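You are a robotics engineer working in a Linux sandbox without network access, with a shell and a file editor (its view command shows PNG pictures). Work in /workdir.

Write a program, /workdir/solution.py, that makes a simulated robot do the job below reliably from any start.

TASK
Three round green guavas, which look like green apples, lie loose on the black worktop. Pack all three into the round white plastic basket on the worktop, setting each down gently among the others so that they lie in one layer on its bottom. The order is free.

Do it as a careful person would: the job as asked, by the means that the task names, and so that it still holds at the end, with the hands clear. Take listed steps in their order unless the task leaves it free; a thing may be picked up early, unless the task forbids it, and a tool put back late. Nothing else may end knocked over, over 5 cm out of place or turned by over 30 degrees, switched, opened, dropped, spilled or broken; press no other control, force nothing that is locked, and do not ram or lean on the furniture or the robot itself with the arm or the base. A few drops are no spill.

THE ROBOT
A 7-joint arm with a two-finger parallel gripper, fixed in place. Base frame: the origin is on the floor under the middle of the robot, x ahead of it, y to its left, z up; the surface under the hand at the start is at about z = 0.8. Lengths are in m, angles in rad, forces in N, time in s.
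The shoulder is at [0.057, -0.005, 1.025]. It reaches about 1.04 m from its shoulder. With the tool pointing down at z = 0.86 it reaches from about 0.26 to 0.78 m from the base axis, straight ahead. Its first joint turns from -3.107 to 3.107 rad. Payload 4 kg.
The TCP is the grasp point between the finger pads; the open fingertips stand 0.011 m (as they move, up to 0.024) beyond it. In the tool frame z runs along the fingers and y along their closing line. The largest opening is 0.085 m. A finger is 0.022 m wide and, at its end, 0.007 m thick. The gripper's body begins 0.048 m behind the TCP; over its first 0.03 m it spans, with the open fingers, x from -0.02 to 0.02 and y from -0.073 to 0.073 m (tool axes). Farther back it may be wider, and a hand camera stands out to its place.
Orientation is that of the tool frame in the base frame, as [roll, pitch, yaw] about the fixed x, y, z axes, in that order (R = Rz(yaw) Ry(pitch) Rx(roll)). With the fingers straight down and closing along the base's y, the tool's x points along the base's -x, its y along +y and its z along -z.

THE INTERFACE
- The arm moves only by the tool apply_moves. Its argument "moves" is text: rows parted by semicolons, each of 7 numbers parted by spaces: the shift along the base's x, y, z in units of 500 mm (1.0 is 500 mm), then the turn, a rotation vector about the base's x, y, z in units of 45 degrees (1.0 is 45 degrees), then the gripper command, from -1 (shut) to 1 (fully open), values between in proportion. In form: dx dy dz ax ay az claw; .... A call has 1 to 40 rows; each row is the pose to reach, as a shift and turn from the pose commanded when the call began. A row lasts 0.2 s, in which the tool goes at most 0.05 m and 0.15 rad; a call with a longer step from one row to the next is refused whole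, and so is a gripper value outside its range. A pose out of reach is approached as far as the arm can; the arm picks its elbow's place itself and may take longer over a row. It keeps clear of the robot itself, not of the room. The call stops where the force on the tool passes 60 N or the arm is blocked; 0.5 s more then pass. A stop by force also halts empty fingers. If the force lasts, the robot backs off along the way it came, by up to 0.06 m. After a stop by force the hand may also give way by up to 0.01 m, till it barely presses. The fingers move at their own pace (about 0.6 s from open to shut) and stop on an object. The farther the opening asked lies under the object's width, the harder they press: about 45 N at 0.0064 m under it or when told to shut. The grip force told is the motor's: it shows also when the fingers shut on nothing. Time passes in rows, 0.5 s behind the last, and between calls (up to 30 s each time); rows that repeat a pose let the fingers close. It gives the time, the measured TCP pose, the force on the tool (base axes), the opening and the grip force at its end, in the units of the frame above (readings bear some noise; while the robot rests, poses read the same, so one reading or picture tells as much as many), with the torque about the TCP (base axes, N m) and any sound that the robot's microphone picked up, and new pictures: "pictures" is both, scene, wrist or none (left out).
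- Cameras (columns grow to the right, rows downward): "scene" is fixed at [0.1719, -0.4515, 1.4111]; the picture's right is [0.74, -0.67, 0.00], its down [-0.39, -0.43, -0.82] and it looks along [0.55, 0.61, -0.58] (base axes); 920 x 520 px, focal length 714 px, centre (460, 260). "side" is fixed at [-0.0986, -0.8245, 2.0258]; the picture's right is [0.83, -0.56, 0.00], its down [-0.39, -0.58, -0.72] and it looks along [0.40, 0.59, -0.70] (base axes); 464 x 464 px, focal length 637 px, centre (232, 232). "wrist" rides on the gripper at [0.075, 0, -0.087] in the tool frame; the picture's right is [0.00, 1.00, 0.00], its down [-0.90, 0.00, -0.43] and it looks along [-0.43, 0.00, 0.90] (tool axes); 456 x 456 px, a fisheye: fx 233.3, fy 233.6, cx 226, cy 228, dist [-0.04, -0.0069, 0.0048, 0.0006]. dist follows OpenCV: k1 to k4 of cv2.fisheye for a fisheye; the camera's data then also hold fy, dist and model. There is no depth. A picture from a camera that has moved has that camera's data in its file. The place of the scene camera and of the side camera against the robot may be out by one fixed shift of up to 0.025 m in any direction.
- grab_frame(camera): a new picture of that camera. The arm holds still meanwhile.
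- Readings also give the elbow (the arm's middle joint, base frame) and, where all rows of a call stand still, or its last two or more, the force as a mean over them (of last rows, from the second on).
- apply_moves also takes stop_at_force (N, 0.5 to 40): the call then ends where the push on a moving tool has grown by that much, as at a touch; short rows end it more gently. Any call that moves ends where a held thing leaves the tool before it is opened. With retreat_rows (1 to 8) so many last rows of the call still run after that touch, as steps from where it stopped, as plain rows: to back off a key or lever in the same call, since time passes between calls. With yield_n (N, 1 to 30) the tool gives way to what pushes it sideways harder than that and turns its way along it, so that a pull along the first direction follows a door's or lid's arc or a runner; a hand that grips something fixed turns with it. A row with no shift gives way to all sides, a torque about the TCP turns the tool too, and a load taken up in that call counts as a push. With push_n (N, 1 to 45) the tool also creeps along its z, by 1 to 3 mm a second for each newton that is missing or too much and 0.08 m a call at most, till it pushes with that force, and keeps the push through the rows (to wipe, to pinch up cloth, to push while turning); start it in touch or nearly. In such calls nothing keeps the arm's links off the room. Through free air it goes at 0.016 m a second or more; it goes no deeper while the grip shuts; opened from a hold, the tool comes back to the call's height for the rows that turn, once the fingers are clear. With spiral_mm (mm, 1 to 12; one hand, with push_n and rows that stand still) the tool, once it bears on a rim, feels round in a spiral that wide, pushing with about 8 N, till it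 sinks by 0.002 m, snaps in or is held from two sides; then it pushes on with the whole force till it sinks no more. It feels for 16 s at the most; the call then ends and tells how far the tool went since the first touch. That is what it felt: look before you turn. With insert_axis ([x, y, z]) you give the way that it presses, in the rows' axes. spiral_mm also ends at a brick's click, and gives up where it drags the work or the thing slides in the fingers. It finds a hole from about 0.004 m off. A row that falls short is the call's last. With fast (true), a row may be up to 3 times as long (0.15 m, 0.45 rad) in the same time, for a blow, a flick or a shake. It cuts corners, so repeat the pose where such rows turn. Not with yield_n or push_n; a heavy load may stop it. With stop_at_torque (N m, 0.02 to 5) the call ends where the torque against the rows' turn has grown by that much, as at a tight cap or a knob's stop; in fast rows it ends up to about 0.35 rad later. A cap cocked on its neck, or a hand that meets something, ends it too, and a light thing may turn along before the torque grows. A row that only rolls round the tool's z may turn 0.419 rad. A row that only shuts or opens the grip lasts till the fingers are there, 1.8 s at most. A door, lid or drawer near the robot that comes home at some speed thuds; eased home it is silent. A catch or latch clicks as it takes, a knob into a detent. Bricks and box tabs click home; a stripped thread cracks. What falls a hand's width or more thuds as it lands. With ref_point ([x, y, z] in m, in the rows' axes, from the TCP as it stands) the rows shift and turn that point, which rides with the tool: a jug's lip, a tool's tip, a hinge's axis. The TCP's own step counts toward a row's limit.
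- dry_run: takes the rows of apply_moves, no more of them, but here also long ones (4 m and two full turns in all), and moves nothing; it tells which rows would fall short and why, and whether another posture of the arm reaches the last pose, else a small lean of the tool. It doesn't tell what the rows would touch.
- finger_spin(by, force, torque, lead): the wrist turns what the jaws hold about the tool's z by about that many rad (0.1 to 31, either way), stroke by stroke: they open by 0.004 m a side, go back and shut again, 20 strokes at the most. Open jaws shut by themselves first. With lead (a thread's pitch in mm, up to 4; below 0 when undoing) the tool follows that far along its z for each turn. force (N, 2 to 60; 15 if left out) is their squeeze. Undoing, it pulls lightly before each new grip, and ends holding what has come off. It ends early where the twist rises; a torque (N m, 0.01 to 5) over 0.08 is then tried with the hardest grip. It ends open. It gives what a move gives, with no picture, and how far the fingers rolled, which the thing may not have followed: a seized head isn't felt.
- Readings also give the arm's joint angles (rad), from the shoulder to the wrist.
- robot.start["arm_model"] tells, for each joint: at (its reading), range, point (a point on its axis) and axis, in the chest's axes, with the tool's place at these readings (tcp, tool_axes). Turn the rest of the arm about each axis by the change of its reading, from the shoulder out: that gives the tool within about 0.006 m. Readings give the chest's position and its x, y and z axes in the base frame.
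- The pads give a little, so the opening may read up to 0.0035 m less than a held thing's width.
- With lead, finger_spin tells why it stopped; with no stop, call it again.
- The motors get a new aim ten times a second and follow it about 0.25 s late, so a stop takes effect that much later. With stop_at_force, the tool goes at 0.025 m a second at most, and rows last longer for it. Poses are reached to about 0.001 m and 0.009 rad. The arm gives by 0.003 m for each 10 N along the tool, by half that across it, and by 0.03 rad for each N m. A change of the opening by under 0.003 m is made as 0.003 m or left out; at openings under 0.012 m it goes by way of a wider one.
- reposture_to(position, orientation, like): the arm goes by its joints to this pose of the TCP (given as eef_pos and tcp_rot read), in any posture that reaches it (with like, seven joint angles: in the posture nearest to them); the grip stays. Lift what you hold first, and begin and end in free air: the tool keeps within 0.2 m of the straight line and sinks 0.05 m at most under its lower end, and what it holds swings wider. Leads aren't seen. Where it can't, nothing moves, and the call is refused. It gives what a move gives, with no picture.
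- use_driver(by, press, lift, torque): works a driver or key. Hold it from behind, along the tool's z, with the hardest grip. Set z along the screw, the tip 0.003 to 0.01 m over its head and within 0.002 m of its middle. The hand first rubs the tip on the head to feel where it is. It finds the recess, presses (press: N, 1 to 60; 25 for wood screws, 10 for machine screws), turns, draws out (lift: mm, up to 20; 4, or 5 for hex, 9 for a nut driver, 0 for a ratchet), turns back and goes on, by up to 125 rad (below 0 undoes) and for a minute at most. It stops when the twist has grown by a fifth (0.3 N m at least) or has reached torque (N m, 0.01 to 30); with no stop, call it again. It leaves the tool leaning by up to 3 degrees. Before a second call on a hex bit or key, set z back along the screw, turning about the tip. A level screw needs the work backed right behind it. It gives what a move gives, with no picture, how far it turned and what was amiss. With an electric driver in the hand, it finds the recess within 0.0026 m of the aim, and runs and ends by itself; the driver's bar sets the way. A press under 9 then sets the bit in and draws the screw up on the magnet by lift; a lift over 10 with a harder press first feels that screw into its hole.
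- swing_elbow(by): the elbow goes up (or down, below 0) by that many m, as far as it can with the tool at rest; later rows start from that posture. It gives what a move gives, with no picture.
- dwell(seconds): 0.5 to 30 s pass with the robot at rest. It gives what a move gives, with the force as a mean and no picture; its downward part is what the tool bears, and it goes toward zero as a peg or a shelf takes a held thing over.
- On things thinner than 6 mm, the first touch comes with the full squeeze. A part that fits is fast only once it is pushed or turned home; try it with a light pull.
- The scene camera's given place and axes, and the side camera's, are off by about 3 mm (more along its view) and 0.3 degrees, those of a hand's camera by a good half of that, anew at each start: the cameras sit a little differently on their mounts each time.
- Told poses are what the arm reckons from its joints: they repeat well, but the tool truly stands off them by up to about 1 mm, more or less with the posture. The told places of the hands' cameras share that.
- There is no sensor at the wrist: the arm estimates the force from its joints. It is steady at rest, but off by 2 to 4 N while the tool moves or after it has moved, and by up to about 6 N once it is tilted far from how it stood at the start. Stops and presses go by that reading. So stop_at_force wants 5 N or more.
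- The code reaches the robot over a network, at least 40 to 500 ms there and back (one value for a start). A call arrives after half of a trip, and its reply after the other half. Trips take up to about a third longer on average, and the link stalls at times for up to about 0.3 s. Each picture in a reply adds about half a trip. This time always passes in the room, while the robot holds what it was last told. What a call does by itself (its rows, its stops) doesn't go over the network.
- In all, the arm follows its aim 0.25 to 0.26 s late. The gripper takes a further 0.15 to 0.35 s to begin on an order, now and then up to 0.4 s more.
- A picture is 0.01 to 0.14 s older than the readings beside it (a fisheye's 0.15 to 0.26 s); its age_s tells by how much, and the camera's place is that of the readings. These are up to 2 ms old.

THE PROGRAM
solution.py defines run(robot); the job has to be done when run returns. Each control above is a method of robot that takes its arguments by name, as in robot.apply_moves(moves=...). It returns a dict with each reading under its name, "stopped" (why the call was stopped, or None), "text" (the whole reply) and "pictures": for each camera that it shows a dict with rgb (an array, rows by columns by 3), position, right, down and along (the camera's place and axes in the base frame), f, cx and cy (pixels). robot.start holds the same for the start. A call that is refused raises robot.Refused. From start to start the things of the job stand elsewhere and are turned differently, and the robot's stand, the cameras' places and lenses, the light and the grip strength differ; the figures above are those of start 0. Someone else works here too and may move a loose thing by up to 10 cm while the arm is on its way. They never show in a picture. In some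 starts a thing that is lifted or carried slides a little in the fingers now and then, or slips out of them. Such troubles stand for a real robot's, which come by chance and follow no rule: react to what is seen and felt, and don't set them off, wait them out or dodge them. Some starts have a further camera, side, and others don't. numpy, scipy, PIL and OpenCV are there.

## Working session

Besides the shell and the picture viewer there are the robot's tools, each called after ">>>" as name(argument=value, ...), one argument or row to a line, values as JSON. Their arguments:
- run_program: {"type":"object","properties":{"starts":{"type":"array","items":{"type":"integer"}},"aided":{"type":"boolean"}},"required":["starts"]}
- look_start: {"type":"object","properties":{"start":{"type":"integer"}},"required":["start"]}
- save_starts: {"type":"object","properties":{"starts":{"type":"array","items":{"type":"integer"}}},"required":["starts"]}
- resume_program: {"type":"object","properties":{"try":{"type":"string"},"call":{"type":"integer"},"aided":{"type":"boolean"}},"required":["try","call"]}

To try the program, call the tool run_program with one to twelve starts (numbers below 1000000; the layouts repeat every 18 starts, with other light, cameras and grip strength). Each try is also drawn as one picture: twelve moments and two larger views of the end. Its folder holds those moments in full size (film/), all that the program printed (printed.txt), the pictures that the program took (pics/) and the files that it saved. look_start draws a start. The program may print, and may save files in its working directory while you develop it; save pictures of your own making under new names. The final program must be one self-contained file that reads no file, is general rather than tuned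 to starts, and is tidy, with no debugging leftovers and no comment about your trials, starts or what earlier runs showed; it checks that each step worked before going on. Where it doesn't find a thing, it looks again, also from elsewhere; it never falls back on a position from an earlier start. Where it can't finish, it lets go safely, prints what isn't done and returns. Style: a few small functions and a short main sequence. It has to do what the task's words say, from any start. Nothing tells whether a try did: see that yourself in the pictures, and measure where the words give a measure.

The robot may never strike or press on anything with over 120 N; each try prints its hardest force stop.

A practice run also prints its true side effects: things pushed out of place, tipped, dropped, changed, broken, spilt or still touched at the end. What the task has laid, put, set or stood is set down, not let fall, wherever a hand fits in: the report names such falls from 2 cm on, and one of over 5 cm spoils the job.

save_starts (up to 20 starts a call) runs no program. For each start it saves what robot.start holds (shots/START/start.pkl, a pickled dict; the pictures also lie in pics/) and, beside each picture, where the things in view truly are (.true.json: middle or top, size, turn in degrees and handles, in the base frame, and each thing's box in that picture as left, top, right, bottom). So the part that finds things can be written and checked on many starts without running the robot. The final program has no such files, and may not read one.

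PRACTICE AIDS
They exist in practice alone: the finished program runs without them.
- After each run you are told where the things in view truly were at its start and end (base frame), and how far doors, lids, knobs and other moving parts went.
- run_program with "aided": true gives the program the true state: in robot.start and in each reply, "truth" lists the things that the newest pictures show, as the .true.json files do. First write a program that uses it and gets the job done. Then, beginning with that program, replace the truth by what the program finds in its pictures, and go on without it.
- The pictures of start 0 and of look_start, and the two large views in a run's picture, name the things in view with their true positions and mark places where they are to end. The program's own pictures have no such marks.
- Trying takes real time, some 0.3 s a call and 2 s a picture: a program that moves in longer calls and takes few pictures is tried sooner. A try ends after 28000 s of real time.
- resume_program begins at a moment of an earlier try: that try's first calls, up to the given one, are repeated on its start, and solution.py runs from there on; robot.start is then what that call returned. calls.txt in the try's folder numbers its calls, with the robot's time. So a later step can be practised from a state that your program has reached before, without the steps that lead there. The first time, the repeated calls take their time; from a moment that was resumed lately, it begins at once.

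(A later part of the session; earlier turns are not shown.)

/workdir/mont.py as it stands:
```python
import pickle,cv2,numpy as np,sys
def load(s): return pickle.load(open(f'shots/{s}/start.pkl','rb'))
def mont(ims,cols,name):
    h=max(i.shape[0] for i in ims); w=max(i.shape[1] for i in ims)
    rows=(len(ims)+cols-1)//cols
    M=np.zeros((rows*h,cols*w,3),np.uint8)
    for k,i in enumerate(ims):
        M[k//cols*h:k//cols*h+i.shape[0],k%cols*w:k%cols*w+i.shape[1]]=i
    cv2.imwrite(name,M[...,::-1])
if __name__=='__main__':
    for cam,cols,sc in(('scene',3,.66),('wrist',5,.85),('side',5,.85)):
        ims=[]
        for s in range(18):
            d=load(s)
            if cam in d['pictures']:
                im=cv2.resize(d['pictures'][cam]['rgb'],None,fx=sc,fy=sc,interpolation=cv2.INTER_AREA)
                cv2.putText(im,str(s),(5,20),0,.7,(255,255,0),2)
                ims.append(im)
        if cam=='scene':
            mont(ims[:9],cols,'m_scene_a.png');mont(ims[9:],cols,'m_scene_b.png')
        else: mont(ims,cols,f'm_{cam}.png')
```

```bash
cd /workdir; for s in 0 7; do echo == $s; grep -A1 -E "^(ask|dwell)|again|guava " runs/006_start$s/printed.txt | grep -v '^--' | cut -c1-420; done; python3 -c "
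import pickle
from mont import *
ims=[]
for s in (0,7):
    L=pickle.load(open(f'runs/006_start{s}/log.pkl','rb'))
    ims+=[c['rgb'] for r,c in L if r['width']<.08][1::2]
mont([cv2.resize(i,None,fx=1.3,fy=1.3) for i in ims],3,'z.png')
"
```

```text
== 0
  guava [ 0.6635 -0.1766  0.836 ] 0.07647139902980615
    29.8 [0.6638, -0.1766, 0.9087] [0.9, 1.3, 1.9] 0.0853 0.2  []
  again [ 0.6607 -0.1745  0.836 ] 0.07877125751432595 -0.0005677303477065743
    31.4 [0.6622, -0.1752, 0.8994] [0.7, 0.0, 1.5] 0.0853 0.1  []
ask 0.081
    36.7 [0.6623, -0.175, 0.8337] [1.2, -0.2, 3.7] 0.0812 0.1  []
ask 0.0779
    38.0 [0.6623, -0.175, 0.8336] [1.2, -0.2, 3.6] 0.078 0.1  []
ask 0.0748
    39.3 [0.6623, -0.175, 0.8336] [1.2, -0.1, 3.7] 0.0752 0.0  []
ask 0.0717
    40.5 [0.6623, -0.175, 0.8338] [0.9, -0.3, 4.2] 0.0724 0.7  []
ask 0.0686
    42.2 [0.6625, -0.1752, 0.8345] [0.6, -0.9, 5.1] 0.0692 7.2  []
dwell [-0.2, -0.2, -2.3] 0.0692 6.7 [{'name': 'guava', 'centre': [0.663, -0.177, 0.846], 'size': [0.078, 0.076, 0.074], 'yaw': -71.0, 'tilt': 5, 'foot_top_z': [0.805, 0.887]}, {'name': 'guava', 'centre': [0.632, -0.006, 0.833], 'size': [0.074, 0.072, 0.07], 'yaw': -124.0, 'tilt': 19, 'foot_top_z': [0.782, 0.883]}, {'name': 'guava', 'centre': [0.464, 0.199, 0.835], 'size': [0.078, 0.076, 0.074], 'yaw': -84.0, 'tilt': 
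    49.0 [0.6633, -0.1749, 0.8347] [0.5, 0.7, 3.2] 0.0692 6.6  []
  guava [ 0.6644 -0.1755  0.836 ] 0.07652229185231521
    57.9 [0.6646, -0.1744, 0.9089] [-0.7, 0.0, 1.1] 0.0848 0.2  []
  again [ 0.6619 -0.1739  0.836 ] 0.07860080177344464 -0.0007850353218376016
    61.0 [0.571, -0.0056, 0.9256] [0.9, -0.5, 1.3] 0.0848 0.0  []
  guava [ 0.632  -0.0054  0.836 ] 0.07342453485882036
    62.9 [0.6321, -0.0057, 0.909] [-1.1, 0.1, 1.7] 0.0848 0.1  []
  again [ 0.6332 -0.0047  0.836 ] 0.0737068257512328 0.001129468956417204
    64.5 [0.6326, -0.0062, 0.8982] [0.1, -0.5, 2.1] 0.0848 0.0  []
ask 0.081
    69.8 [0.6324, -0.0064, 0.8344] [-0.1, 0.1, 3.9] 0.0808 0.0  []
ask 0.0779
    71.1 [0.6324, -0.0064, 0.8343] [0.0, 0.0, 3.9] 0.078 0.0  []
ask 0.0748
    72.3 [0.6325, -0.0061, 0.8346] [1.2, 0.4, 2.8] 0.0748 0.0  []
ask 0.0717
    73.6 [0.6326, -0.006, 0.8346] [1.0, 0.6, 3.0] 0.0721 0.4  []
ask 0.0686
    74.9 [0.6324, -0.0059, 0.835] [0.9, 0.3, 3.9] 0.0684 3.4  []
ask 0.0655
    76.6 [0.6324, -0.0058, 0.8352] [0.7, 0.5, 3.7] 0.0672 6.6  []
ask 0.0624
    78.8 [0.6325, -0.0063, 0.8357] [0.7, -0.2, 6.1] 0.0648 12.1  []
dwell [1.7, -1.1, -3.9] 0.0643 11.1 [{'name': 'guava', 'centre': [0.664, -0.177, 0.835], 'size': [0.078, 0.076, 0.074], 'yaw': -71.0, 'tilt': 5, 'foot_top_z': [0.794, 0.877]}, {'name': 'guava', 'centre': [0.63, -0.009, 0.843], 'size': [0.074, 0.072, 0.07], 'yaw': -125.0, 'tilt': 18, 'foot_top_z': [0.794, 0.892]}, {'name': 'guava', 'centre': [0.464, 0.199, 0.835], 'size': [0.078, 0.076, 0.074], 'yaw': -84.0, 'tilt': 5
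    85.5 [0.633, -0.006, 0.8353] [-1.6, 0.1, 2.1] 0.0643 11.0  []
  guava [ 0.63   -0.0087  0.836 ] 0.07279983993988316
    94.0 [0.6304, -0.0089, 0.9087] [-0.3, 0.4, 2.9] 0.0848 0.1  []
  again [ 0.6313 -0.0079  0.836 ] 0.07226306562586346 0.001676133704766894
    98.2 [0.4097, 0.1785, 0.9258] [0.2, -1.3, 3.7] 0.0848 0.0  []
  guava [0.4656 0.1998 0.836 ] 0.0757026591723392
    102.3 [0.466, 0.1996, 0.9086] [-1.8, 0.0, 2.6] 0.0848 0.0  []
  again [0.4625 0.2026 0.836 ] 0.07873273613307014 0.00023173246134311487
    104.0 [0.4635, 0.2008, 0.8989] [0.9, -0.2, 2.0] 0.0848 0.1  []
ask 0.081
    109.3 [0.4638, 0.2007, 0.8336] [-1.3, 0.0, 2.7] 0.0808 0.0  []
ask 0.0779
    110.6 [0.4638, 0.2007, 0.8336] [-1.2, -0.1, 2.6] 0.078 0.0  []
ask 0.0748
    111.9 [0.4638, 0.2007, 0.8336] [-0.7, -0.1, 2.4] 0.0748 0.1  []
ask 0.0717
    113.2 [0.4636, 0.2005, 0.8338] [-1.0, -0.4, 2.6] 0.0721 1.3  []
ask 0.0686
    115.0 [0.4637, 0.2007, 0.8334] [0.9, -0.5, 3.3] 0.0692 0.0 stopped in row 3: the held thing left the tool; the commande []
ask 0.0655
    117.1 [0.4637, 0.2006, 0.8328] [-0.5, 1.0, 2.3] 0.0736 3.0 stopped in row 3: the held thing left the tool; the commande []
ask 0.0624
    118.3 [0.4638, 0.2007, 0.8334] [0.3, 0.9, 3.5] 0.0636 7.5  []
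dwell [1.4, -1.1, -1.6] 0.0633 7.3 [{'name': 'guava', 'centre': [0.664, -0.177, 0.835], 'size': [0.078, 0.076, 0.074], 'yaw': -71.0, 'tilt': 5, 'foot_top_z': [0.794, 0.877]}, {'name': 'guava', 'centre': [0.63, -0.009, 0.833], 'size': [0.074, 0.072, 0.07], 'yaw': -125.0, 'tilt': 19, 'foot_top_z': [0.782, 0.883]}, {'name': 'guava', 'centre': [0.464, 0.2, 0.846], 'size': [0.078, 0.076, 0.074], 'yaw': -84.0, 'tilt': 6, '
    125.0 [0.4635, 0.2013, 0.8338] [-0.4, -0.6, -0.4] 0.0633 7.4  []
  guava [0.4659 0.2016 0.836 ] 0.07035004677515871
    138.0 [0.4663, 0.2018, 0.9092] [-0.8, -0.4, 2.2] 0.0848 0.1  []
  again [0.4636 0.2029 0.836 ] 0.07250028345084886 -0.0006279540363223202
== 7
  guava [ 0.583  -0.0914  0.836 ] 0.07581349240643198
    28.2 [0.5836, -0.0919, 0.909] [-0.9, -0.5, 0.5] 0.0852 0.0  []
  again [ 0.5829 -0.0913  0.836 ] 0.07806903758225325 0.0012242457725103462
    29.9 [0.5815, -0.0914, 0.8991] [-0.9, -0.2, -0.5] 0.0852 0.0  []
ask 0.081
    35.4 [0.5815, -0.0917, 0.8342] [-0.8, -1.1, -0.2] 0.0812 0.1  []
ask 0.0779
    36.7 [0.5815, -0.0917, 0.8342] [-0.8, -1.1, -0.2] 0.078 0.1  []
ask 0.0748
    38.1 [0.5814, -0.0917, 0.8343] [-1.2, -0.7, 0.3] 0.0752 0.0  []
ask 0.0717
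    39.4 [0.5821, -0.0916, 0.8346] [-1.2, -1.1, 2.0] 0.0724 3.5  []
dwell [0.1, -0.7, -2.1] 0.072 2.0 [{'name': 'guava', 'centre': [0.583, -0.089, 0.846], 'size': [0.078, 0.076, 0.074], 'yaw': 142.0, 'tilt': 5, 'foot_top_z': [0.805, 0.888]}, {'name': 'guava', 'centre': [0.523, -0.178, 0.833], 'size': [0.074, 0.072, 0.07], 'yaw': 70.0, 'tilt': 19, 'foot_top_z': [0.782, 0.883]}, {'name': 'guava', 'centre': [0.308, 0.168, 0.835], 'size': [0.078, 0.076, 0.074], 'yaw': -98.0, 'tilt': 5, '
    46.6 [0.582, -0.0912, 0.8349] [-1.2, -0.5, -0.6] 0.072 1.9  []
  guava [ 0.5839 -0.091   0.836 ] 0.07635410310592794
    60.7 [0.5837, -0.0911, 0.9091] [-0.8, -0.7, -0.6] 0.0848 0.1  []
  again [ 0.5839 -0.0906  0.836 ] 0.07811106748023533 0.0009837492120815527
    65.0 [0.4689, -0.1571, 0.9248] [0.0, 0.6, -0.9] 0.0848 0.0  []
  guava [ 0.5235 -0.178   0.836 ] 0.07461995161652188
    67.4 [0.5236, -0.178, 0.9085] [-1.3, -0.3, 0.2] 0.0848 0.1  []
  again [ 0.5247 -0.1765  0.836 ] 0.07249317623321372 0.0010043444553148595
    69.1 [0.524, -0.1789, 0.8994] [-0.7, 0.7, -0.6] 0.0848 0.0  []
ask 0.081
    74.6 [0.5247, -0.1779, 0.8341] [-0.2, -0.1, 0.8] 0.0808 0.0  []
ask 0.0779
    75.9 [0.5247, -0.1779, 0.8341] [-0.2, -0.1, 0.9] 0.078 0.0  []
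ask 0.0748
    77.3 [0.5247, -0.1781, 0.8343] [-0.4, -0.9, 1.5] 0.0752 0.3  []
ask 0.0717
    78.6 [0.5245, -0.178, 0.8346] [0.0, -0.7, 1.4] 0.0724 0.7  []
ask 0.0686
    80.0 [0.5243, -0.1784, 0.8345] [-1.1, -1.3, 2.7] 0.0688 2.5  []
ask 0.0655
    82.1 [0.5244, -0.1771, 0.8344] [-1.1, -0.8, 1.2] 0.0636 19.6 stopped in row 3: the held thing left the tool; the commande []
dwell [0.2, 0.6, 0.0] 0.0664 0.6 [{'name': 'guava', 'centre': [0.583, -0.089, 0.835], 'size': [0.078, 0.076, 0.074], 'yaw': 142.0, 'tilt': 5, 'foot_top_z': [0.794, 0.877]}, {'name': 'guava', 'centre': [0.524, -0.175, 0.833], 'size': [0.074, 0.072, 0.07], 'yaw': 67.0, 'tilt': 10, 'foot_top_z': [0.79, 0.877]}, {'name': 'guava', 'centre': [0.308, 0.168, 0.835], 'size': [0.078, 0.076, 0.074], 'yaw': -98.0, 'tilt': 5, 'fo
    89.9 [0.5242, -0.1785, 0.8339] [-1.2, -0.6, -0.3] 0.066 0.5  []
  guava [ 0.5252 -0.1761  0.836 ] 0.07368234662299054
    99.0 [0.5259, -0.1761, 0.9088] [-0.9, -0.2, 0.3] 0.0852 0.0  []
  again [ 0.5262 -0.1752  0.836 ] 0.07355884575090857 0.0019682595228908417
    104.4 [0.252, 0.1391, 0.9249] [-0.3, -1.3, -0.3] 0.0852 0.1  []
  guava [0.3079 0.169  0.836 ] 0.07749238590892232
    106.5 [0.3082, 0.1693, 0.9089] [-0.8, -1.0, 1.4] 0.0852 0.0  []
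  again [0.3076 0.1699 0.836 ] 0.07763966375426076 -9.31506583530528e-05
    108.2 [0.3082, 0.1685, 0.8986] [0.3, -1.2, 0.6] 0.0852 0.1  []
ask 0.081
    113.7 [0.3078, 0.1698, 0.8344] [0.3, -0.2, 0.2] 0.0808 0.0  []
ask 0.0779
    115.0 [0.3078, 0.1698, 0.8344] [0.3, -0.2, 0.2] 0.078 0.1  []
ask 0.0748
    116.4 [0.3078, 0.1698, 0.8345] [0.3, -0.5, 0.1] 0.0752 0.2  []
ask 0.0717
    117.7 [0.3078, 0.1697, 0.8348] [-0.1, -0.2, 0.7] 0.072 3.6  []
ask 0.0686
    119.5 [0.3078, 0.1696, 0.8354] [-0.3, -0.2, 1.2] 0.0704 6.2  []
ask 0.0655
    121.2 [0.3078, 0.1696, 0.8358] [-0.3, -0.6, 3.7] 0.0688 11.5  []
ask 0.0624
    123.3 [0.3078, 0.1699, 0.8365] [-0.6, -0.8, 6.1] 0.0664 13.1  []
dwell [0.0, -0.6, -2.1] 0.066 12.7 [{'name': 'guava', 'centre': [0.583, -0.089, 0.835], 'size': [0.078, 0.076, 0.074], 'yaw': 142.0, 'tilt': 5, 'foot_top_z': [0.794, 0.877]}, {'name': 'guava', 'centre': [0.524, -0.175, 0.833], 'size': [0.074, 0.072, 0.07], 'yaw': 63.0, 'tilt': 10, 'foot_top_z': [0.789, 0.877]}, {'name': 'guava', 'centre': [0.306, 0.169, 0.845], 'size': [0.078, 0.076, 0.074], 'yaw': -99.0, 'tilt': 5, 
    130.4 [0.307, 0.169, 0.836] [-1.1, -2.6, 6.3] 0.066 13.0  []
  guava [0.3057 0.1693 0.836 ] 0.07550459732081474
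    139.5 [0.3055, 0.1693, 0.9091] [-1.1, -1.6, -0.7] 0.0852 0.1  []
  again [0.3052 0.1701 0.836 ] 0.07480664944889703 -0.00032931906047491133
```

View /workdir/z.png

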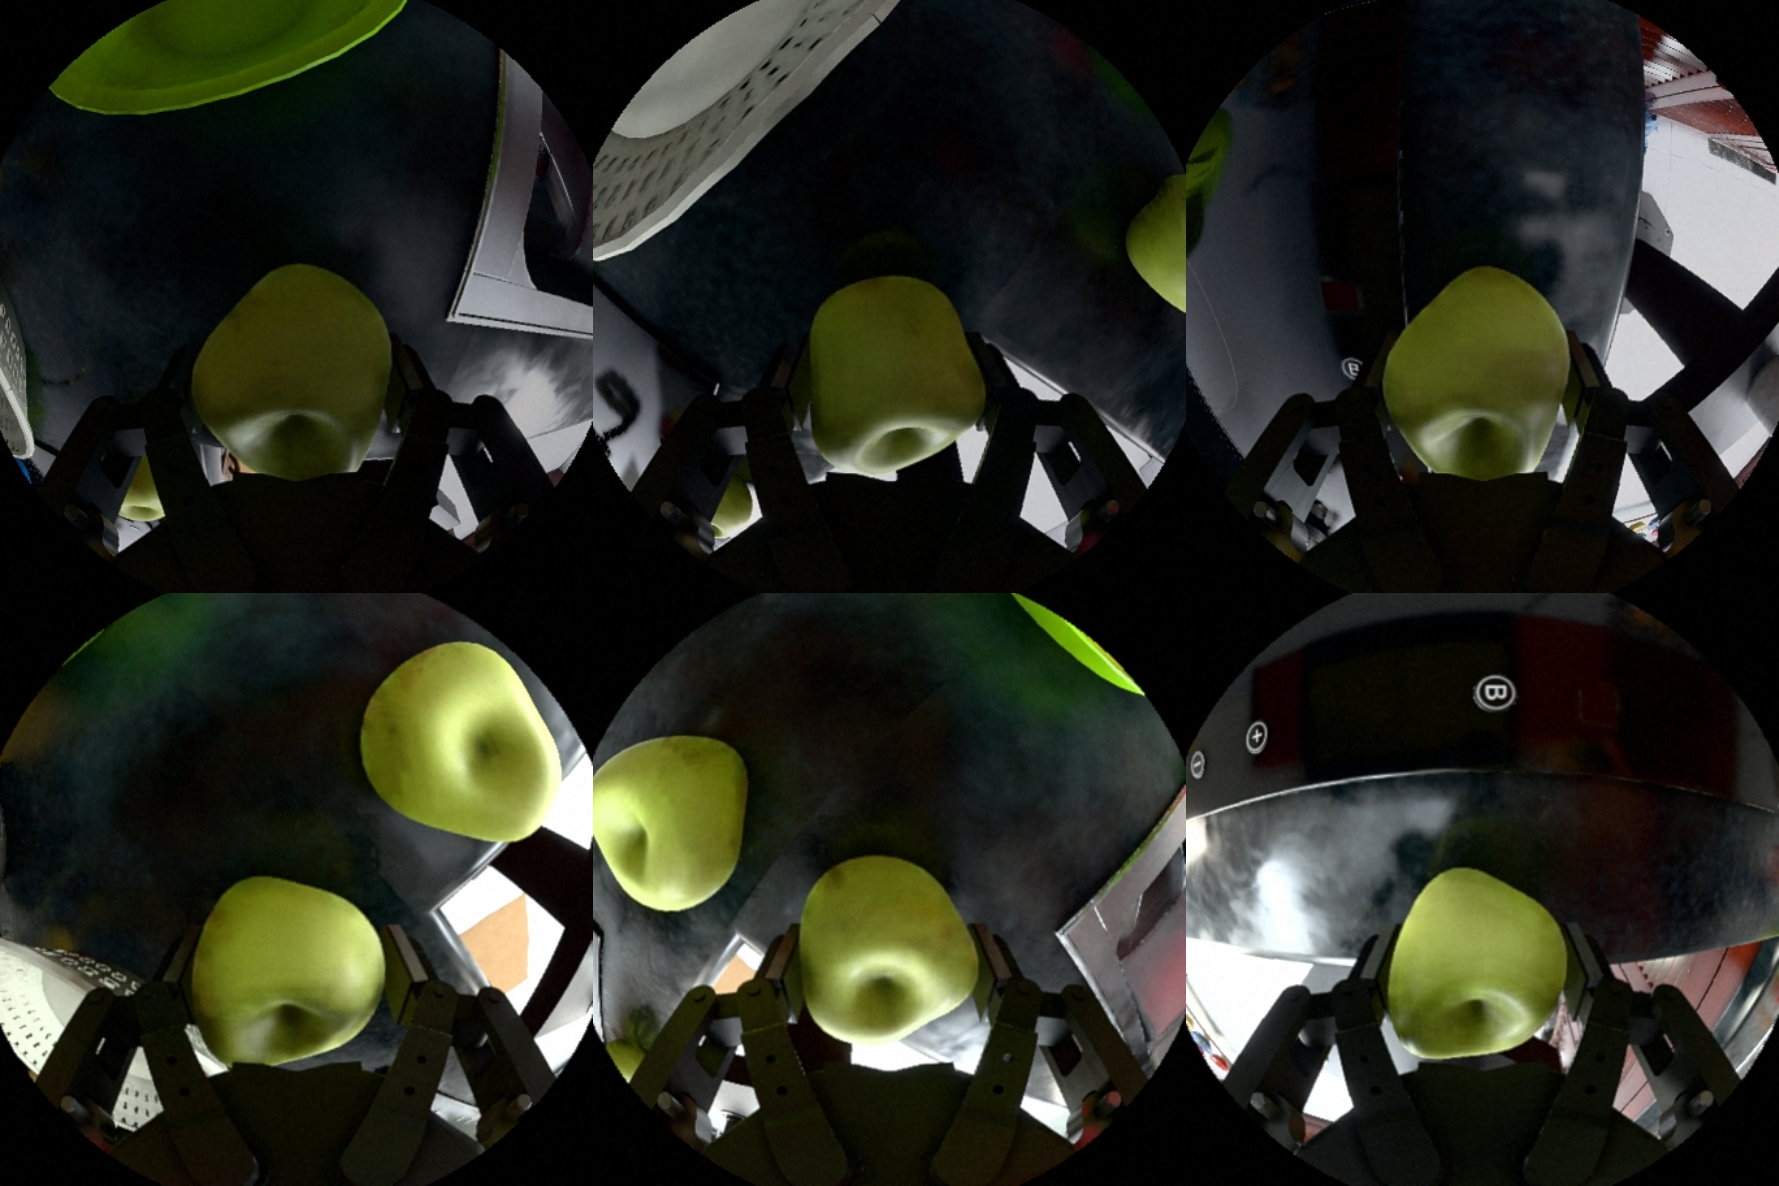

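```bash
cd /workdir && ls && cat v1.py
```

```text
kin.py
m_scene_a.png
m_scene_b.png
m_side.png
m_wrist.png
mont.py
pics
runs
see.py
shots
solution.py
start0
stats.py
t_see.py
v1.py
z.png
"""Pack three guavas into the white basket, side by side on its bottom.

The hand works with its camera on the far side, so that it can lean outward to
reach the basket while the camera stays high and looks straight down.
"""
from collections import namedtuple

import cv2
import numpy as np
from scipy.ndimage import map_coordinates
from scipy.spatial.transform import Rotation

# The things (m).
GUAVA_COUNT = 3
WORKTOP_Z = 0.80
GUAVA_R, GUAVA_Z = 0.038, WORKTOP_Z + 0.036
RIM_R, RIM_Z = 0.135, WORKTOP_Z + 0.06
FLOOR_R, FLOOR_Z = 0.085, WORKTOP_Z + 0.004
PACKED_R = 0.066  # a guava this near the basket's axis lies on its bottom

# The robot (m, rad).
SHOULDER = np.array([0.06, 0.0, 1.025])
HAND_LENGTH = 0.31
WRIST_REACH = 0.70
HOME = np.array([0.38, -0.06, 0.94])
HOME_JOINTS = [-0.98, 0.35, -1.0, 2.03, 0.36, 0.95, -0.2]  # elbow out to the right
LOOKOUTS = [((0.52, -0.04, 0.97), 0.45), ((0.39, 0.21, 0.94), 0.3), ((0.45, -0.22, 0.95), 0.3)]
GRASP_Z = WORKTOP_Z + 0.034
TRAVEL_Z = WORKTOP_Z + 0.125
OPEN, SHUT = 1, -1
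HAND_POINTS = np.array(  # outer points of the open hand and its camera, in tool axes
    [(sx * x, sy * y, z) for sx in (-1, 1) for sy in (-1, 1) for x, y, z in
     [(0.011, 0.05, 0.013), (0.011, 0.052, -0.008), (0.012, 0.056, -0.027),
      (0.02, 0.073, -0.045), (0.02, 0.04, -0.045), (0.02, 0.0, -0.048), (0.04, 0.0, -0.09)]]
    + [(0.09, y, -0.07) for y in (-0.02, 0.02)])

UP = np.array([0.0, 0.0, 1.0])
ANGLES = np.linspace(0, 2 * np.pi, 60, endpoint=False)
COMPASS = np.column_stack([np.cos(ANGLES), np.sin(ANGLES)])
SPINS = np.radians(np.arange(-90, 91, 10))

Guava = namedtuple("Guava", "centre outline")


class GiveUp(Exception):
    """The job can't be taken further."""


def flat_distance(a, b):
    return np.linalg.norm((np.asarray(a) - b)[..., :2], axis=-1)


def at_height(point, z):
    return np.array([point[0], point[1], z])


def bearing(start, end):
    """The level unit vector from start toward end."""
    return at_height(end - start, 0) / max(flat_distance(end, start), 1e-9)


# ---------------------------------------------------------------- seeing

def sample(cam, image, points):
    """Values of a one-channel image where the camera sees these points; 0 outside it."""
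    axes = np.array([cam["right"], cam["down"], cam["along"]])
    x, y, z = np.moveaxis((points - cam["position"]) @ axes.T, -1, 0)
    if "dist" in cam:
        off_axis = np.hypot(x, y) + 1e-9
        angle = np.arctan2(off_axis, z)
        scale = angle * np.polyval([*cam["dist"][::-1], 1], angle ** 2) / off_axis
    else:
        scale = 1 / np.maximum(z, 1e-6)
    rows = cam["cy"] + cam.get("fy", cam["f"]) * scale * y
    columns = cam["cx"] + cam["f"] * scale * x
    return map_coordinates(image, [rows, columns], order=1)


def worktop_grid(z, step):
    """Points at height z all over the area in front of the robot."""
    x, y = np.meshgrid(np.arange(0.15, 1.05, step), np.arange(-0.6, 0.6, step))
    return np.column_stack([x.ravel(), y.ravel(), np.full(x.size, z)])


def spokes_facing(cam, centres):
    """Unit spokes round each centre, in the plane that faces the camera."""
    sight = centres - cam["position"]
    across = np.cross(sight, cam["right"])
    frame = np.stack([across, np.cross(sight, across)], axis=-2)
    return COMPASS @ (frame / np.linalg.norm(frame, axis=-1, keepdims=True))


def fit_circle(lengths, radius, tolerance):
    """Fit a circle of about this radius to spoke lengths: its offset and the spokes on it."""
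    steps = np.linspace(-0.012, 0.012, 13)
    offsets = np.stack(np.meshgrid(steps, steps), axis=-1).reshape(-1, 2)
    misses = np.abs(lengths - radius - offsets @ COMPASS.T)
    best = np.minimum(misses, tolerance).sum(axis=1).argmin()
    good = misses[best] < tolerance
    if good.sum() < 3:
        return offsets[best], good
    return np.linalg.lstsq(COMPASS[good], lengths[good] - radius, rcond=None)[0], good


def guava_mask(cam):
    """1 where the picture has the pale yellow-green of a guava."""
    smooth = cv2.GaussianBlur(cam["rgb"].astype(np.float32) / 255, (0, 0), 0.8)
    hue, saturation, value = cv2.split(cv2.cvtColor(smooth, cv2.COLOR_RGB2HSV))
    green = (hue > 48) & (hue < 86) & (saturation > 0.27) & (saturation * value > 0.1)
    vivid = (saturation > 0.9) & (hue > 76)
    mask = (green & ~vivid).astype(np.float32)
    return cv2.morphologyEx(mask, cv2.MORPH_CLOSE, np.ones((3, 3)))


def trace_guava(cam, mask, centre):
    """The guava whose outline lies round this rough centre, or None if there is none."""
    radii = np.arange(0.02, 0.055, 0.0005)
    for _ in range(3):
        spokes = spokes_facing(cam, centre)
        inside = sample(cam, mask, centre + radii[:, None, None] * spokes) > 0.5
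        lengths = radii[0] + 0.0005 * np.cumprod(inside, axis=0).sum(axis=0)
        offset, good = fit_circle(lengths, GUAVA_R, 0.005)
        outline = centre + np.where(good, lengths, GUAVA_R)[:, None] * spokes
        sight = centre + offset @ spokes[[0, len(spokes) // 4]] - cam["position"]
        centre = cam["position"] + sight * (GUAVA_Z - cam["position"][2]) / sight[2]
    return Guava(centre, outline) if good.mean() > 0.5 else None


def find_guavas(cam):
    """All guavas that lie on the worktop or on the basket's bottom in this picture."""
    mask = guava_mask(cam)
    centres = worktop_grid(GUAVA_Z, 0.005)
    centres = centres[sample(cam, mask, centres) > 0.5]
    spokes = spokes_facing(cam, centres)
    core, inner, outer = (sample(cam, mask, centres[:, None] + share * GUAVA_R * spokes)
                          for share in (0.4, 0.8, 1.2))
    scores = (inner * (1 - outer)).mean(axis=1) * (core.mean(axis=1) > 0.8)
    guavas = []
    while scores.size and scores.max() > 0.45:
        centre = centres[scores.argmax()]
        scores[flat_distance(centres, centre) < 1.5 * GUAVA_R] = 0
        guava = trace_guava(cam, mask, centre)
        if guava:
            guavas.append(guava)
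    return guavas


def find_basket(cam):
    """The middle of the basket's rim, a white disc on the dark worktop, or None."""
    white = cv2.morphologyEx(cam["rgb"].min(axis=2), cv2.MORPH_CLOSE, np.ones((7, 7)))
    white = np.log1p(white.astype(np.float32) / 20)
    spokes = COMPASS @ np.eye(2, 3)
    centres = worktop_grid(RIM_Z, 0.01)
    inner, outer = (sample(cam, white, centres[:, None] + (RIM_R + step) * spokes[::2])
                    for step in (-0.012, 0.012))
    centre = centres[np.clip(inner - outer, -0.5, 0.7).sum(axis=1).argmax()]
    radii = np.arange(RIM_R - 0.02, RIM_R + 0.02, 0.001)
    for _ in range(3):
        profile = sample(cam, white, centre + radii[:, None, None] * spokes)
        fall = profile[:-4] - profile[4:]
        lengths = np.where(fall.max(axis=0) > 0.25, radii[fall.argmax(axis=0) + 2], 0)
        offset, good = fit_circle(lengths, RIM_R, 0.004)
        centre = centre + [*offset, 0]
    print("  basket", centre, good.mean())  # DBG
    return centre if good.mean() > 0.33 else None


# ---------------------------------------------------------------- planning

def hand_rotation(point, tilt=0.0, spin=0.0):
    """Fingers down, leaning away from the robot by tilt and rolled by spin."""
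    out = bearing(SHOULDER, point)
    turn = Rotation.from_euler("ZYZ", [np.arctan2(out[1], out[0]), -tilt, spin])
    return turn * Rotation.from_euler("x", np.pi)


def tilt_to_reach(point, least=0.0):
    """The smallest lean with which the hand reaches over this point."""
    for tilt in np.arange(least, 0.7, 0.02):
        wrist = at_height(point, TRAVEL_Z) - hand_rotation(point, tilt).apply([0, 0, HAND_LENGTH])
        if np.linalg.norm(wrist - SHOULDER) < WRIST_REACH:
            return tilt
    raise GiveUp(f"{np.round(point, 2)} is out of reach")


def hand_clearance(point, rotation, guavas, basket):
    """The room between the open hand and the things, coming straight down or along its fingers."""
    backs = np.linspace(0, 0.06, 5)[:, None]
    path = point + np.vstack([backs * UP, backs * rotation.apply([0, 0, -1])])
    points = (path[:, None] + rotation.apply(HAND_POINTS)).reshape(-1, 3)
    section = np.column_stack([flat_distance(points, basket), points[:, 2]])
    wall = np.linspace((FLOOR_R, FLOOR_Z), (RIM_R, RIM_Z), 20)
    gaps = [np.linalg.norm(section[:, None] - wall, axis=-1).min() - 0.003]
    gaps += [np.linalg.norm(points - g.centre, axis=1).min() - GUAVA_R for g in guavas]
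    return min(gaps)


def span(guava, rotation):
    """The guava's two extremes along the hand's closing line."""
    along = guava.outline @ rotation.apply([0, 1, 0])
    return along.min(), along.max()


def plan_grasp(guava, others, basket):
    """The hand's rotation that takes the guava across its narrow side, clear of its neighbours."""
    point, tilt = at_height(guava.centre, GRASP_Z), tilt_to_reach(guava.centre)

    def cost(spin):
        rotation = hand_rotation(point, tilt, spin)
        crowding = max(0, 0.01 - hand_clearance(point, rotation, others, basket))
        return np.ptp(span(guava, rotation)) + crowding + 0.0005 * abs(spin)

    return hand_rotation(point, tilt, min(SPINS, key=cost))


def plan_slot(basket, packed):
    """Where and how to set the next guava down: far side first, leaving room for the rest."""
    out = bearing(SHOULDER, basket)
    ring = at_height(basket, GUAVA_Z + 0.004) + 0.05 * COMPASS @ np.eye(2, 3)
    if len(packed) >= 2:
        room = np.min([flat_distance(ring, g.centre) for g in packed], axis=0)
        slot = ring[room.argmax()]
    else:
        taken = bearing(basket, packed[0].centre) if packed else -out
        thirds = Rotation.from_euler("z", [[120], [-120]], degrees=True).apply(taken)
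        slot = at_height(basket, GUAVA_Z + 0.004) + 0.05 * thirds[(thirds @ out).argmax()]
    tilt = tilt_to_reach(slot, least=0.3)

    def cost(spin):
        room = hand_clearance(slot, hand_rotation(slot, tilt, spin), packed, basket)
        return 0.002 * abs(spin) - min(room, 0.012)

    spin = min(SPINS, key=cost)
    print("  slot", slot - basket, "tilt", tilt, "spin", np.degrees(spin), "room", hand_clearance(slot, hand_rotation(slot, tilt, spin), packed, basket), [g.centre - basket for g in packed])  # DBG
    return slot, hand_rotation(slot, tilt, spin)


# ---------------------------------------------------------------- moving

class Arm:
    """The robot, with its latest readings and the grip that it was last told."""

    def __init__(self, robot):
        self.robot, self.state, self.grip = robot, robot.start, OPEN

    @property
    def position(self):
        return np.array(self.state["eef_pos"])

    @property
    def rotation(self):
        return Rotation.from_euler("xyz", self.state["tcp_rot"])

    def holds_guava(self):
        return self.grip == SHUT and 0.05 < self.state["width"] < 0.084

    def run_rows(self, shares, shift, turn, **options):
        rows = [[*(share * shift / 0.5), *(share * turn / (np.pi / 4)), self.grip] for share in shares]
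        moves = "; ".join(" ".join(f"{value:.5f}" for value in row) for row in rows)
        self.state = self.robot.apply_moves(moves=moves, **options)
        s = self.state; print("   ", s["time"], s["eef_pos"], s["wrist_force"], s["width"], s["grasp_force"], (s["stopped"] or "")[:60], [l for l in s["text"].split("\n") if "sound" in l or "heard" in l])  # DBG
        return not self.state["stopped"]

    def move(self, position, rotation=None):
        """Go smoothly along a straight line; False if the move was stopped."""
        shift = position - self.position
        turn = np.zeros(3) if rotation is None else (rotation * self.rotation.inv()).as_rotvec()
        count = int(max(np.linalg.norm(shift) / 0.022, np.linalg.norm(turn) / 0.09)) + 2
        shares = (1 - np.cos(np.linspace(0, np.pi, min(count, 39) + 1)[1:])) / 2
        return self.run_rows([*shares, 1], shift, turn)

    def feel_to(self, position, force):
        """Go slowly until there or until something pushes back; False if stopped."""
        shift = position - self.position
        count = min(int(np.linalg.norm(shift) / 0.004) + 1, 40)
        return self.run_rows(np.arange(1, count + 1) / count, shift, np.zeros(3), stop_at_force=force)

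    def set_grip(self, grip):
        self.grip = grip
        self.run_rows([0, 0, 0], np.zeros(3), np.zeros(3))

    def look(self, camera="wrist"):
        cam = self.robot.grab_frame(camera=camera)["pictures"][camera]
        LOG.append((self.state, cam))  # DBG
        return cam

    def travel(self, position, rotation):
        """Move through free air, where a stop means that something is in the way."""
        if not self.move(position, rotation) and not self.move(position, rotation):
            raise GiveUp(f"the arm was stopped: {self.state['stopped']}")

    def withdraw(self):
        """Draw the open fingers back along their length, then rise over the things."""
        self.move(self.position + self.rotation.apply([0, 0, -0.05]))
        self.move(at_height(self.position, max(self.position[2], TRAVEL_Z)))


# ---------------------------------------------------------------- the steps

def get_ready(arm):
    """Duck under whatever hangs overhead, draw in, and turn the camera to the far side."""
    arm.travel(at_height(arm.position, HOME[2]), None)
    swing = hand_rotation(HOME) * hand_rotation(arm.position).inv()
    arm.travel(HOME, swing * arm.rotation)
    arm.state = arm.robot.reposture_to(
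        position=HOME.tolist(), orientation=hand_rotation(HOME).as_euler("xyz").tolist(),
        like=HOME_JOINTS)


def views(arm):
    """Pictures of the worktop from one place after another."""
    for position, tilt in LOOKOUTS:
        position = np.array(position)
        arm.travel(position, hand_rotation(position, tilt))
        yield arm.look()
    yield arm.look("scene")


def look_into(arm, basket):
    """From over the basket's near side: where it is now and the guavas in view, or None."""
    for _ in range(4):
        back = 0.13 if arm.grip == SHUT else 0.07
        position = at_height(basket, TRAVEL_Z + 0.03) - back * bearing(SHOULDER, basket)
        arm.travel(position, hand_rotation(position, tilt_to_reach(position, least=0.45)))
        cam = arm.look()
        expected, basket = basket, find_basket(cam)
        if basket is None:
            return None
        if flat_distance(basket, expected) < 0.03:
            return basket, [g for g in find_guavas(cam) if flat_distance(g.centre, basket) < RIM_R]
    return None


def inspect_basket(arm, basket):
    """The basket's place and the guavas in it; searches if it isn't where it was last seen."""
    found = None if basket is None else look_into(arm, basket)
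    pictures = views(arm)
    while not found:
        cam = next(pictures, None)
        if cam is None:
            raise GiveUp("the basket wasn't found")
        basket = find_basket(cam)
        found = None if basket is None else look_into(arm, basket)
    return found


def next_guava(arm, basket, wanted):
    """The place of the loose guava nearest to the basket."""
    places = []
    for cam in views(arm):
        places += [g.centre for g in find_guavas(cam) if flat_distance(g.centre, basket) > RIM_R
                   and all(flat_distance(g.centre, known) > 0.06 for known in places)]
        if len(places) >= wanted:
            break
    print("  loose", places)  # DBG
    if not places:
        raise GiveUp("no further guava was found")
    return min(places, key=lambda place: flat_distance(place, basket))


def sight_guava(arm, place):
    """The guava nearest to this place in a new picture (or None), and the other ones."""
    guavas = sorted(find_guavas(arm.look()), key=lambda g: flat_distance(g.centre, place))
    if not guavas or flat_distance(guavas[0].centre, place) > 0.13:
        return None, guavas
    return guavas[0], guavas[1:]


def line_up(arm, place, basket):
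    """Bring the open hand over the guava, following it if it moves; the grasp point or None."""
    for _ in range(4):
        position = at_height(place, TRAVEL_Z) - 0.06 * bearing(SHOULDER, place)
        arm.travel(position, hand_rotation(position, tilt_to_reach(position)))
        guava, others = sight_guava(arm, place)
        if guava and flat_distance(guava.centre, place) < 0.025:
            place, rotation = guava.centre, plan_grasp(guava, others, basket)
            print("  guava", place, np.ptp(span(guava, rotation)))  # DBG
            hover = at_height(place, GRASP_Z) + rotation.apply([0, 0, -0.075])
            arm.travel(hover, rotation)
            guava, _ = sight_guava(arm, place)
            if guava and flat_distance(guava.centre, place) < 0.012:
                closing = rotation.apply([0, 1, 0])
                point = at_height((place + guava.centre) / 2, GRASP_Z)
                print("  again", guava.centre, np.ptp(span(guava, rotation)), np.mean(span(guava, rotation)) - point @ closing)  # DBG
                return point + closing * (np.mean(span(guava, rotation)) - point @ closing)
        if not guava:
            return None
        place = guava.centre
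    return None


def pick(arm, place, basket):
    """Take the guava at this place and raise it a little; False if it isn't in the hand."""
    point = line_up(arm, place, basket)
    if point is None:
        return False
    arm.move(point + arm.rotation.apply([0, 0, -0.065]))
    arm.feel_to(point, force=6)
    if arm.position[2] < point[2] + 0.008:
        arm.set_grip(SHUT)
        if arm.holds_guava():
            arm.move(arm.position + 0.025 * UP)
        if arm.holds_guava():
            return True
    arm.set_grip(OPEN)
    arm.withdraw()
    return False


def carry(arm, basket):
    """Take the held guava to the basket, low over the worktop and rising to clear the rim."""
    distance = flat_distance(arm.position, basket)
    beside = basket + min(distance, RIM_R + 0.06) * bearing(basket, arm.position)
    arm.move(at_height(beside, TRAVEL_Z), hand_rotation(beside, tilt_to_reach(beside, least=0.2)))


def lower(arm, z):
    """Lower the held guava until it rests on something; True if that is at about height z."""
    arm.move(at_height(arm.position, z + 0.045))
    for force in (5, 8, 12):
        if arm.holds_guava():
            arm.feel_to(at_height(arm.position, z - 0.012), force)
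        if arm.position[2] < z + 0.006:
            break
    return arm.position[2] < z + 0.018


def set_down(arm, basket):
    """Set the held guava on a free part of the basket's bottom; the basket's place."""
    for _ in range(4):
        if not arm.holds_guava():
            break
        basket, packed = inspect_basket(arm, basket)
        slot, rotation = plan_slot(basket, packed)
        arm.move(at_height(slot, TRAVEL_Z), rotation)
        now = find_basket(arm.look())
        if not arm.holds_guava():
            break
        if now is not None and flat_distance(now, basket) < 0.012:
            if lower(arm, GRASP_Z + FLOOR_Z - WORKTOP_Z):
                break
            arm.move(at_height(arm.position, TRAVEL_Z))
    else:
        raise GiveUp("no free place was reached in the basket")
    arm.set_grip(OPEN)
    arm.withdraw()
    return basket


def pack(arm):
    """Go on until a picture shows all the guavas on the basket's bottom."""
    basket = None
    for _ in range(12):
        basket, inside = inspect_basket(arm, basket)
        astray = [g.centre for g in inside if flat_distance(g.centre, basket) > PACKED_R]
        print("INSIDE", [g.centre - basket for g in inside])  # DBG
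        if len(inside) >= GUAVA_COUNT and not astray:
            return
        place = astray[0] if astray else next_guava(arm, basket, GUAVA_COUNT - len(inside))
        if pick(arm, place, basket):
            carry(arm, basket)
            basket = set_down(arm, basket)
    raise GiveUp("too many attempts failed")


LOG = []  # DBG
def run(robot):
    np.set_printoptions(precision=4, suppress=True)  # DBG
    arm = Arm(robot)
    try:
        get_ready(arm)
        pack(arm)
        print("All three guavas lie on the basket's bottom.")
    except (GiveUp, robot.Refused) as reason:
        print(f"Not all guavas are packed: {reason}")
    import pickle; pickle.dump(LOG, open("log.pkl", "wb"))  # DBG
```

```bash
cd /workdir && diff v1.py solution.py; ls runs; cat kin.py; cat mont.py
```

```text
476a477,502
> 
> 
> def run(robot):
>     np.set_printoptions(precision=4, suppress=True)
>     arm = Arm(robot)
>     get_ready(arm)
>     basket, inside = inspect_basket(arm, None)
>     places = [g.centre for g in find_guavas(next(views(arm)))]
>     for place, limit in zip(places, (2, 7, 14)):
>         point = line_up(arm, place, basket)
>         arm.move(point + arm.rotation.apply([0, 0, -0.065]))
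>         arm.feel_to(point, force=6)
>         for w in np.arange(0.081, 0.06, -0.0031):
>             print("ask", round(w, 4))
>             arm.set_grip(w / 0.0425 - 1)
>             if arm.state["grasp_force"] > limit:
>                 break
>         arm.look()
>         arm.move(arm.position + 0.012 * UP)
>         r = robot.dwell(seconds=3); print("dwell", r["wrist_force"], r["width"], r["grasp_force"], [t for t in r.get("truth", []) if t["name"] == "guava"])
>         arm.look()
>         arm.move(point)
>         arm.set_grip(OPEN)
>         arm.withdraw()
>         line_up(arm, place, basket)
>     import pickle; pickle.dump(LOG, open("log.pkl", "wb"))
003_start0
003_start2
003_start7
004_start0
004_start3
004_start7
005_start0
005_start7
006_start0
006_start7
import pickle,json,numpy as np
from scipy.spatial.transform import Rotation as Rot
from scipy.optimize import least_squares
M=pickle.load(open('/workdir/shots/0/start.pkl','rb'))['arm_model']
CH=np.array([0,0,1.0248])
def fk(q):
    R=np.eye(3);t=np.zeros(3);P=[];A=[]
    for i in range(7):
        p=R@np.array(M['point'][i])+t; a=R@np.array(M['axis'][i]);a/=np.linalg.norm(a)
        P.append(p+CH);A.append(a)
        Q=Rot.from_rotvec(a*(q[i]-M['at'][i])).as_matrix()
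        R=Q@R;t=Q@(t-p)+p
    return R@np.array(M['tcp'])+t+CH,R@np.array(M['tool_axes']).T,np.array(P),np.array(A)
def hand(az,tilt,spin=0):
    return Rot.from_euler('ZYZ',[az,-tilt,spin]).as_matrix()@np.diag([1.,-1,-1])
def swivel(P):
    s,e,w=P[1],P[3],P[5]
    u=(w-s)/np.linalg.norm(w-s); up=np.array([0,0,1.])-u*u[2]; up/=np.linalg.norm(up); right=np.cross(u,up)
    return np.arctan2((e-s)@right,(e-s)@up)
def ik(p,R,sw,q0):
    def f(q):
        a,B,P,_=fk(q); return np.r_[a-p,.3*Rot.from_matrix(B@R.T).as_rotvec(),.2*(swivel(P)-sw)]
    return least_squares(f,q0).x
def clear(q,b):
    "clearance of links to onion bag and hood; b basket xy"
    p,R,P,_=fk(q)
    pts=np.vstack([np.linspace(P[1],P[3],12),np.linspace(P[3],P[5],12),np.linspace(P[5],P[6],6)])
    o=np.array([b[0]-.255,b[1]+.053])
    d=np.hypot(np.linalg.norm(pts[:,:2]-o,axis=1),np.maximum(1.375-pts[:,2],0))-.072-.05
    u=(pts[:,0]+pts[:,1]-(b[0]+b[1]-.291))/2**.5
    v=((pts[:,1]-pts[:,0])-(b[1]-b[0]+.855))/2**.5
    h1=np.linalg.norm([np.maximum(np.abs(u)-.01,0),np.maximum(np.abs(v)-.3,0),np.maximum(1.412-pts[:,2],0)],axis=0)
    h2=np.linalg.norm([np.maximum(-u-.04,0),np.maximum(np.abs(v)-.35,0),np.maximum(1.46-pts[:,2],0)],axis=0)
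    return d.min(),np.minimum(h1,h2).min()-.06
if __name__=='__main__':
    np.set_printoptions(precision=3,suppress=True)
    for s in range(38):
        d=pickle.load(open(f'shots/{s}/start.pkl','rb'))
        b=[t for t in json.load(open(f'shots/{s}/pics/000_scene.true.json'))['things'] if t['name']=='guava basket'][0]['top']
        p,R,P,_=fk(d['joint angles'])
        print(s,p-d['eef_pos'],P[3]-d['elbow'],round(np.degrees(swivel(P))),np.array(clear(d['joint angles'],b)))
    for p,t,sw in(((.38,-.06,.93),0,20),((.42,-.06,.93),0,20),((.42,-.06,.93),0,30),((.5,-.06,.95),25,30)):
        q=ik(np.array(p),hand(0,np.radians(t)),np.radians(sw),[-.5,.4,-.5,1.8,.2,1,0]);print(q,fk(q)[2][3],clear(q,(.735,.035)))
import pickle,cv2,numpy as np,sys
def load(s): return pickle.load(open(f'shots/{s}/start.pkl','rb'))
def mont(ims,cols,name):
    h=max(i.shape[0] for i in ims); w=max(i.shape[1] for i in ims)
    rows=(len(ims)+cols-1)//cols
    M=np.zeros((rows*h,cols*w,3),np.uint8)
    for k,i in enumerate(ims):
        M[k//cols*h:k//cols*h+i.shape[0],k%cols*w:k%cols*w+i.shape[1]]=i
    cv2.imwrite(name,M[...,::-1])
if __name__=='__main__':
    for cam,cols,sc in(('scene',3,.66),('wrist',5,.85),('side',5,.85)):
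        ims=[]
        for s in range(18):
            d=load(s)
            if cam in d['pictures']:
                im=cv2.resize(d['pictures'][cam]['rgb'],None,fx=sc,fy=sc,interpolation=cv2.INTER_AREA)
                cv2.putText(im,str(s),(5,20),0,.7,(255,255,0),2)
                ims.append(im)
        if cam=='scene':
            mont(ims[:9],cols,'m_scene_a.png');mont(ims[9:],cols,'m_scene_b.png')
        else: mont(ims,cols,f'm_{cam}.png')
```

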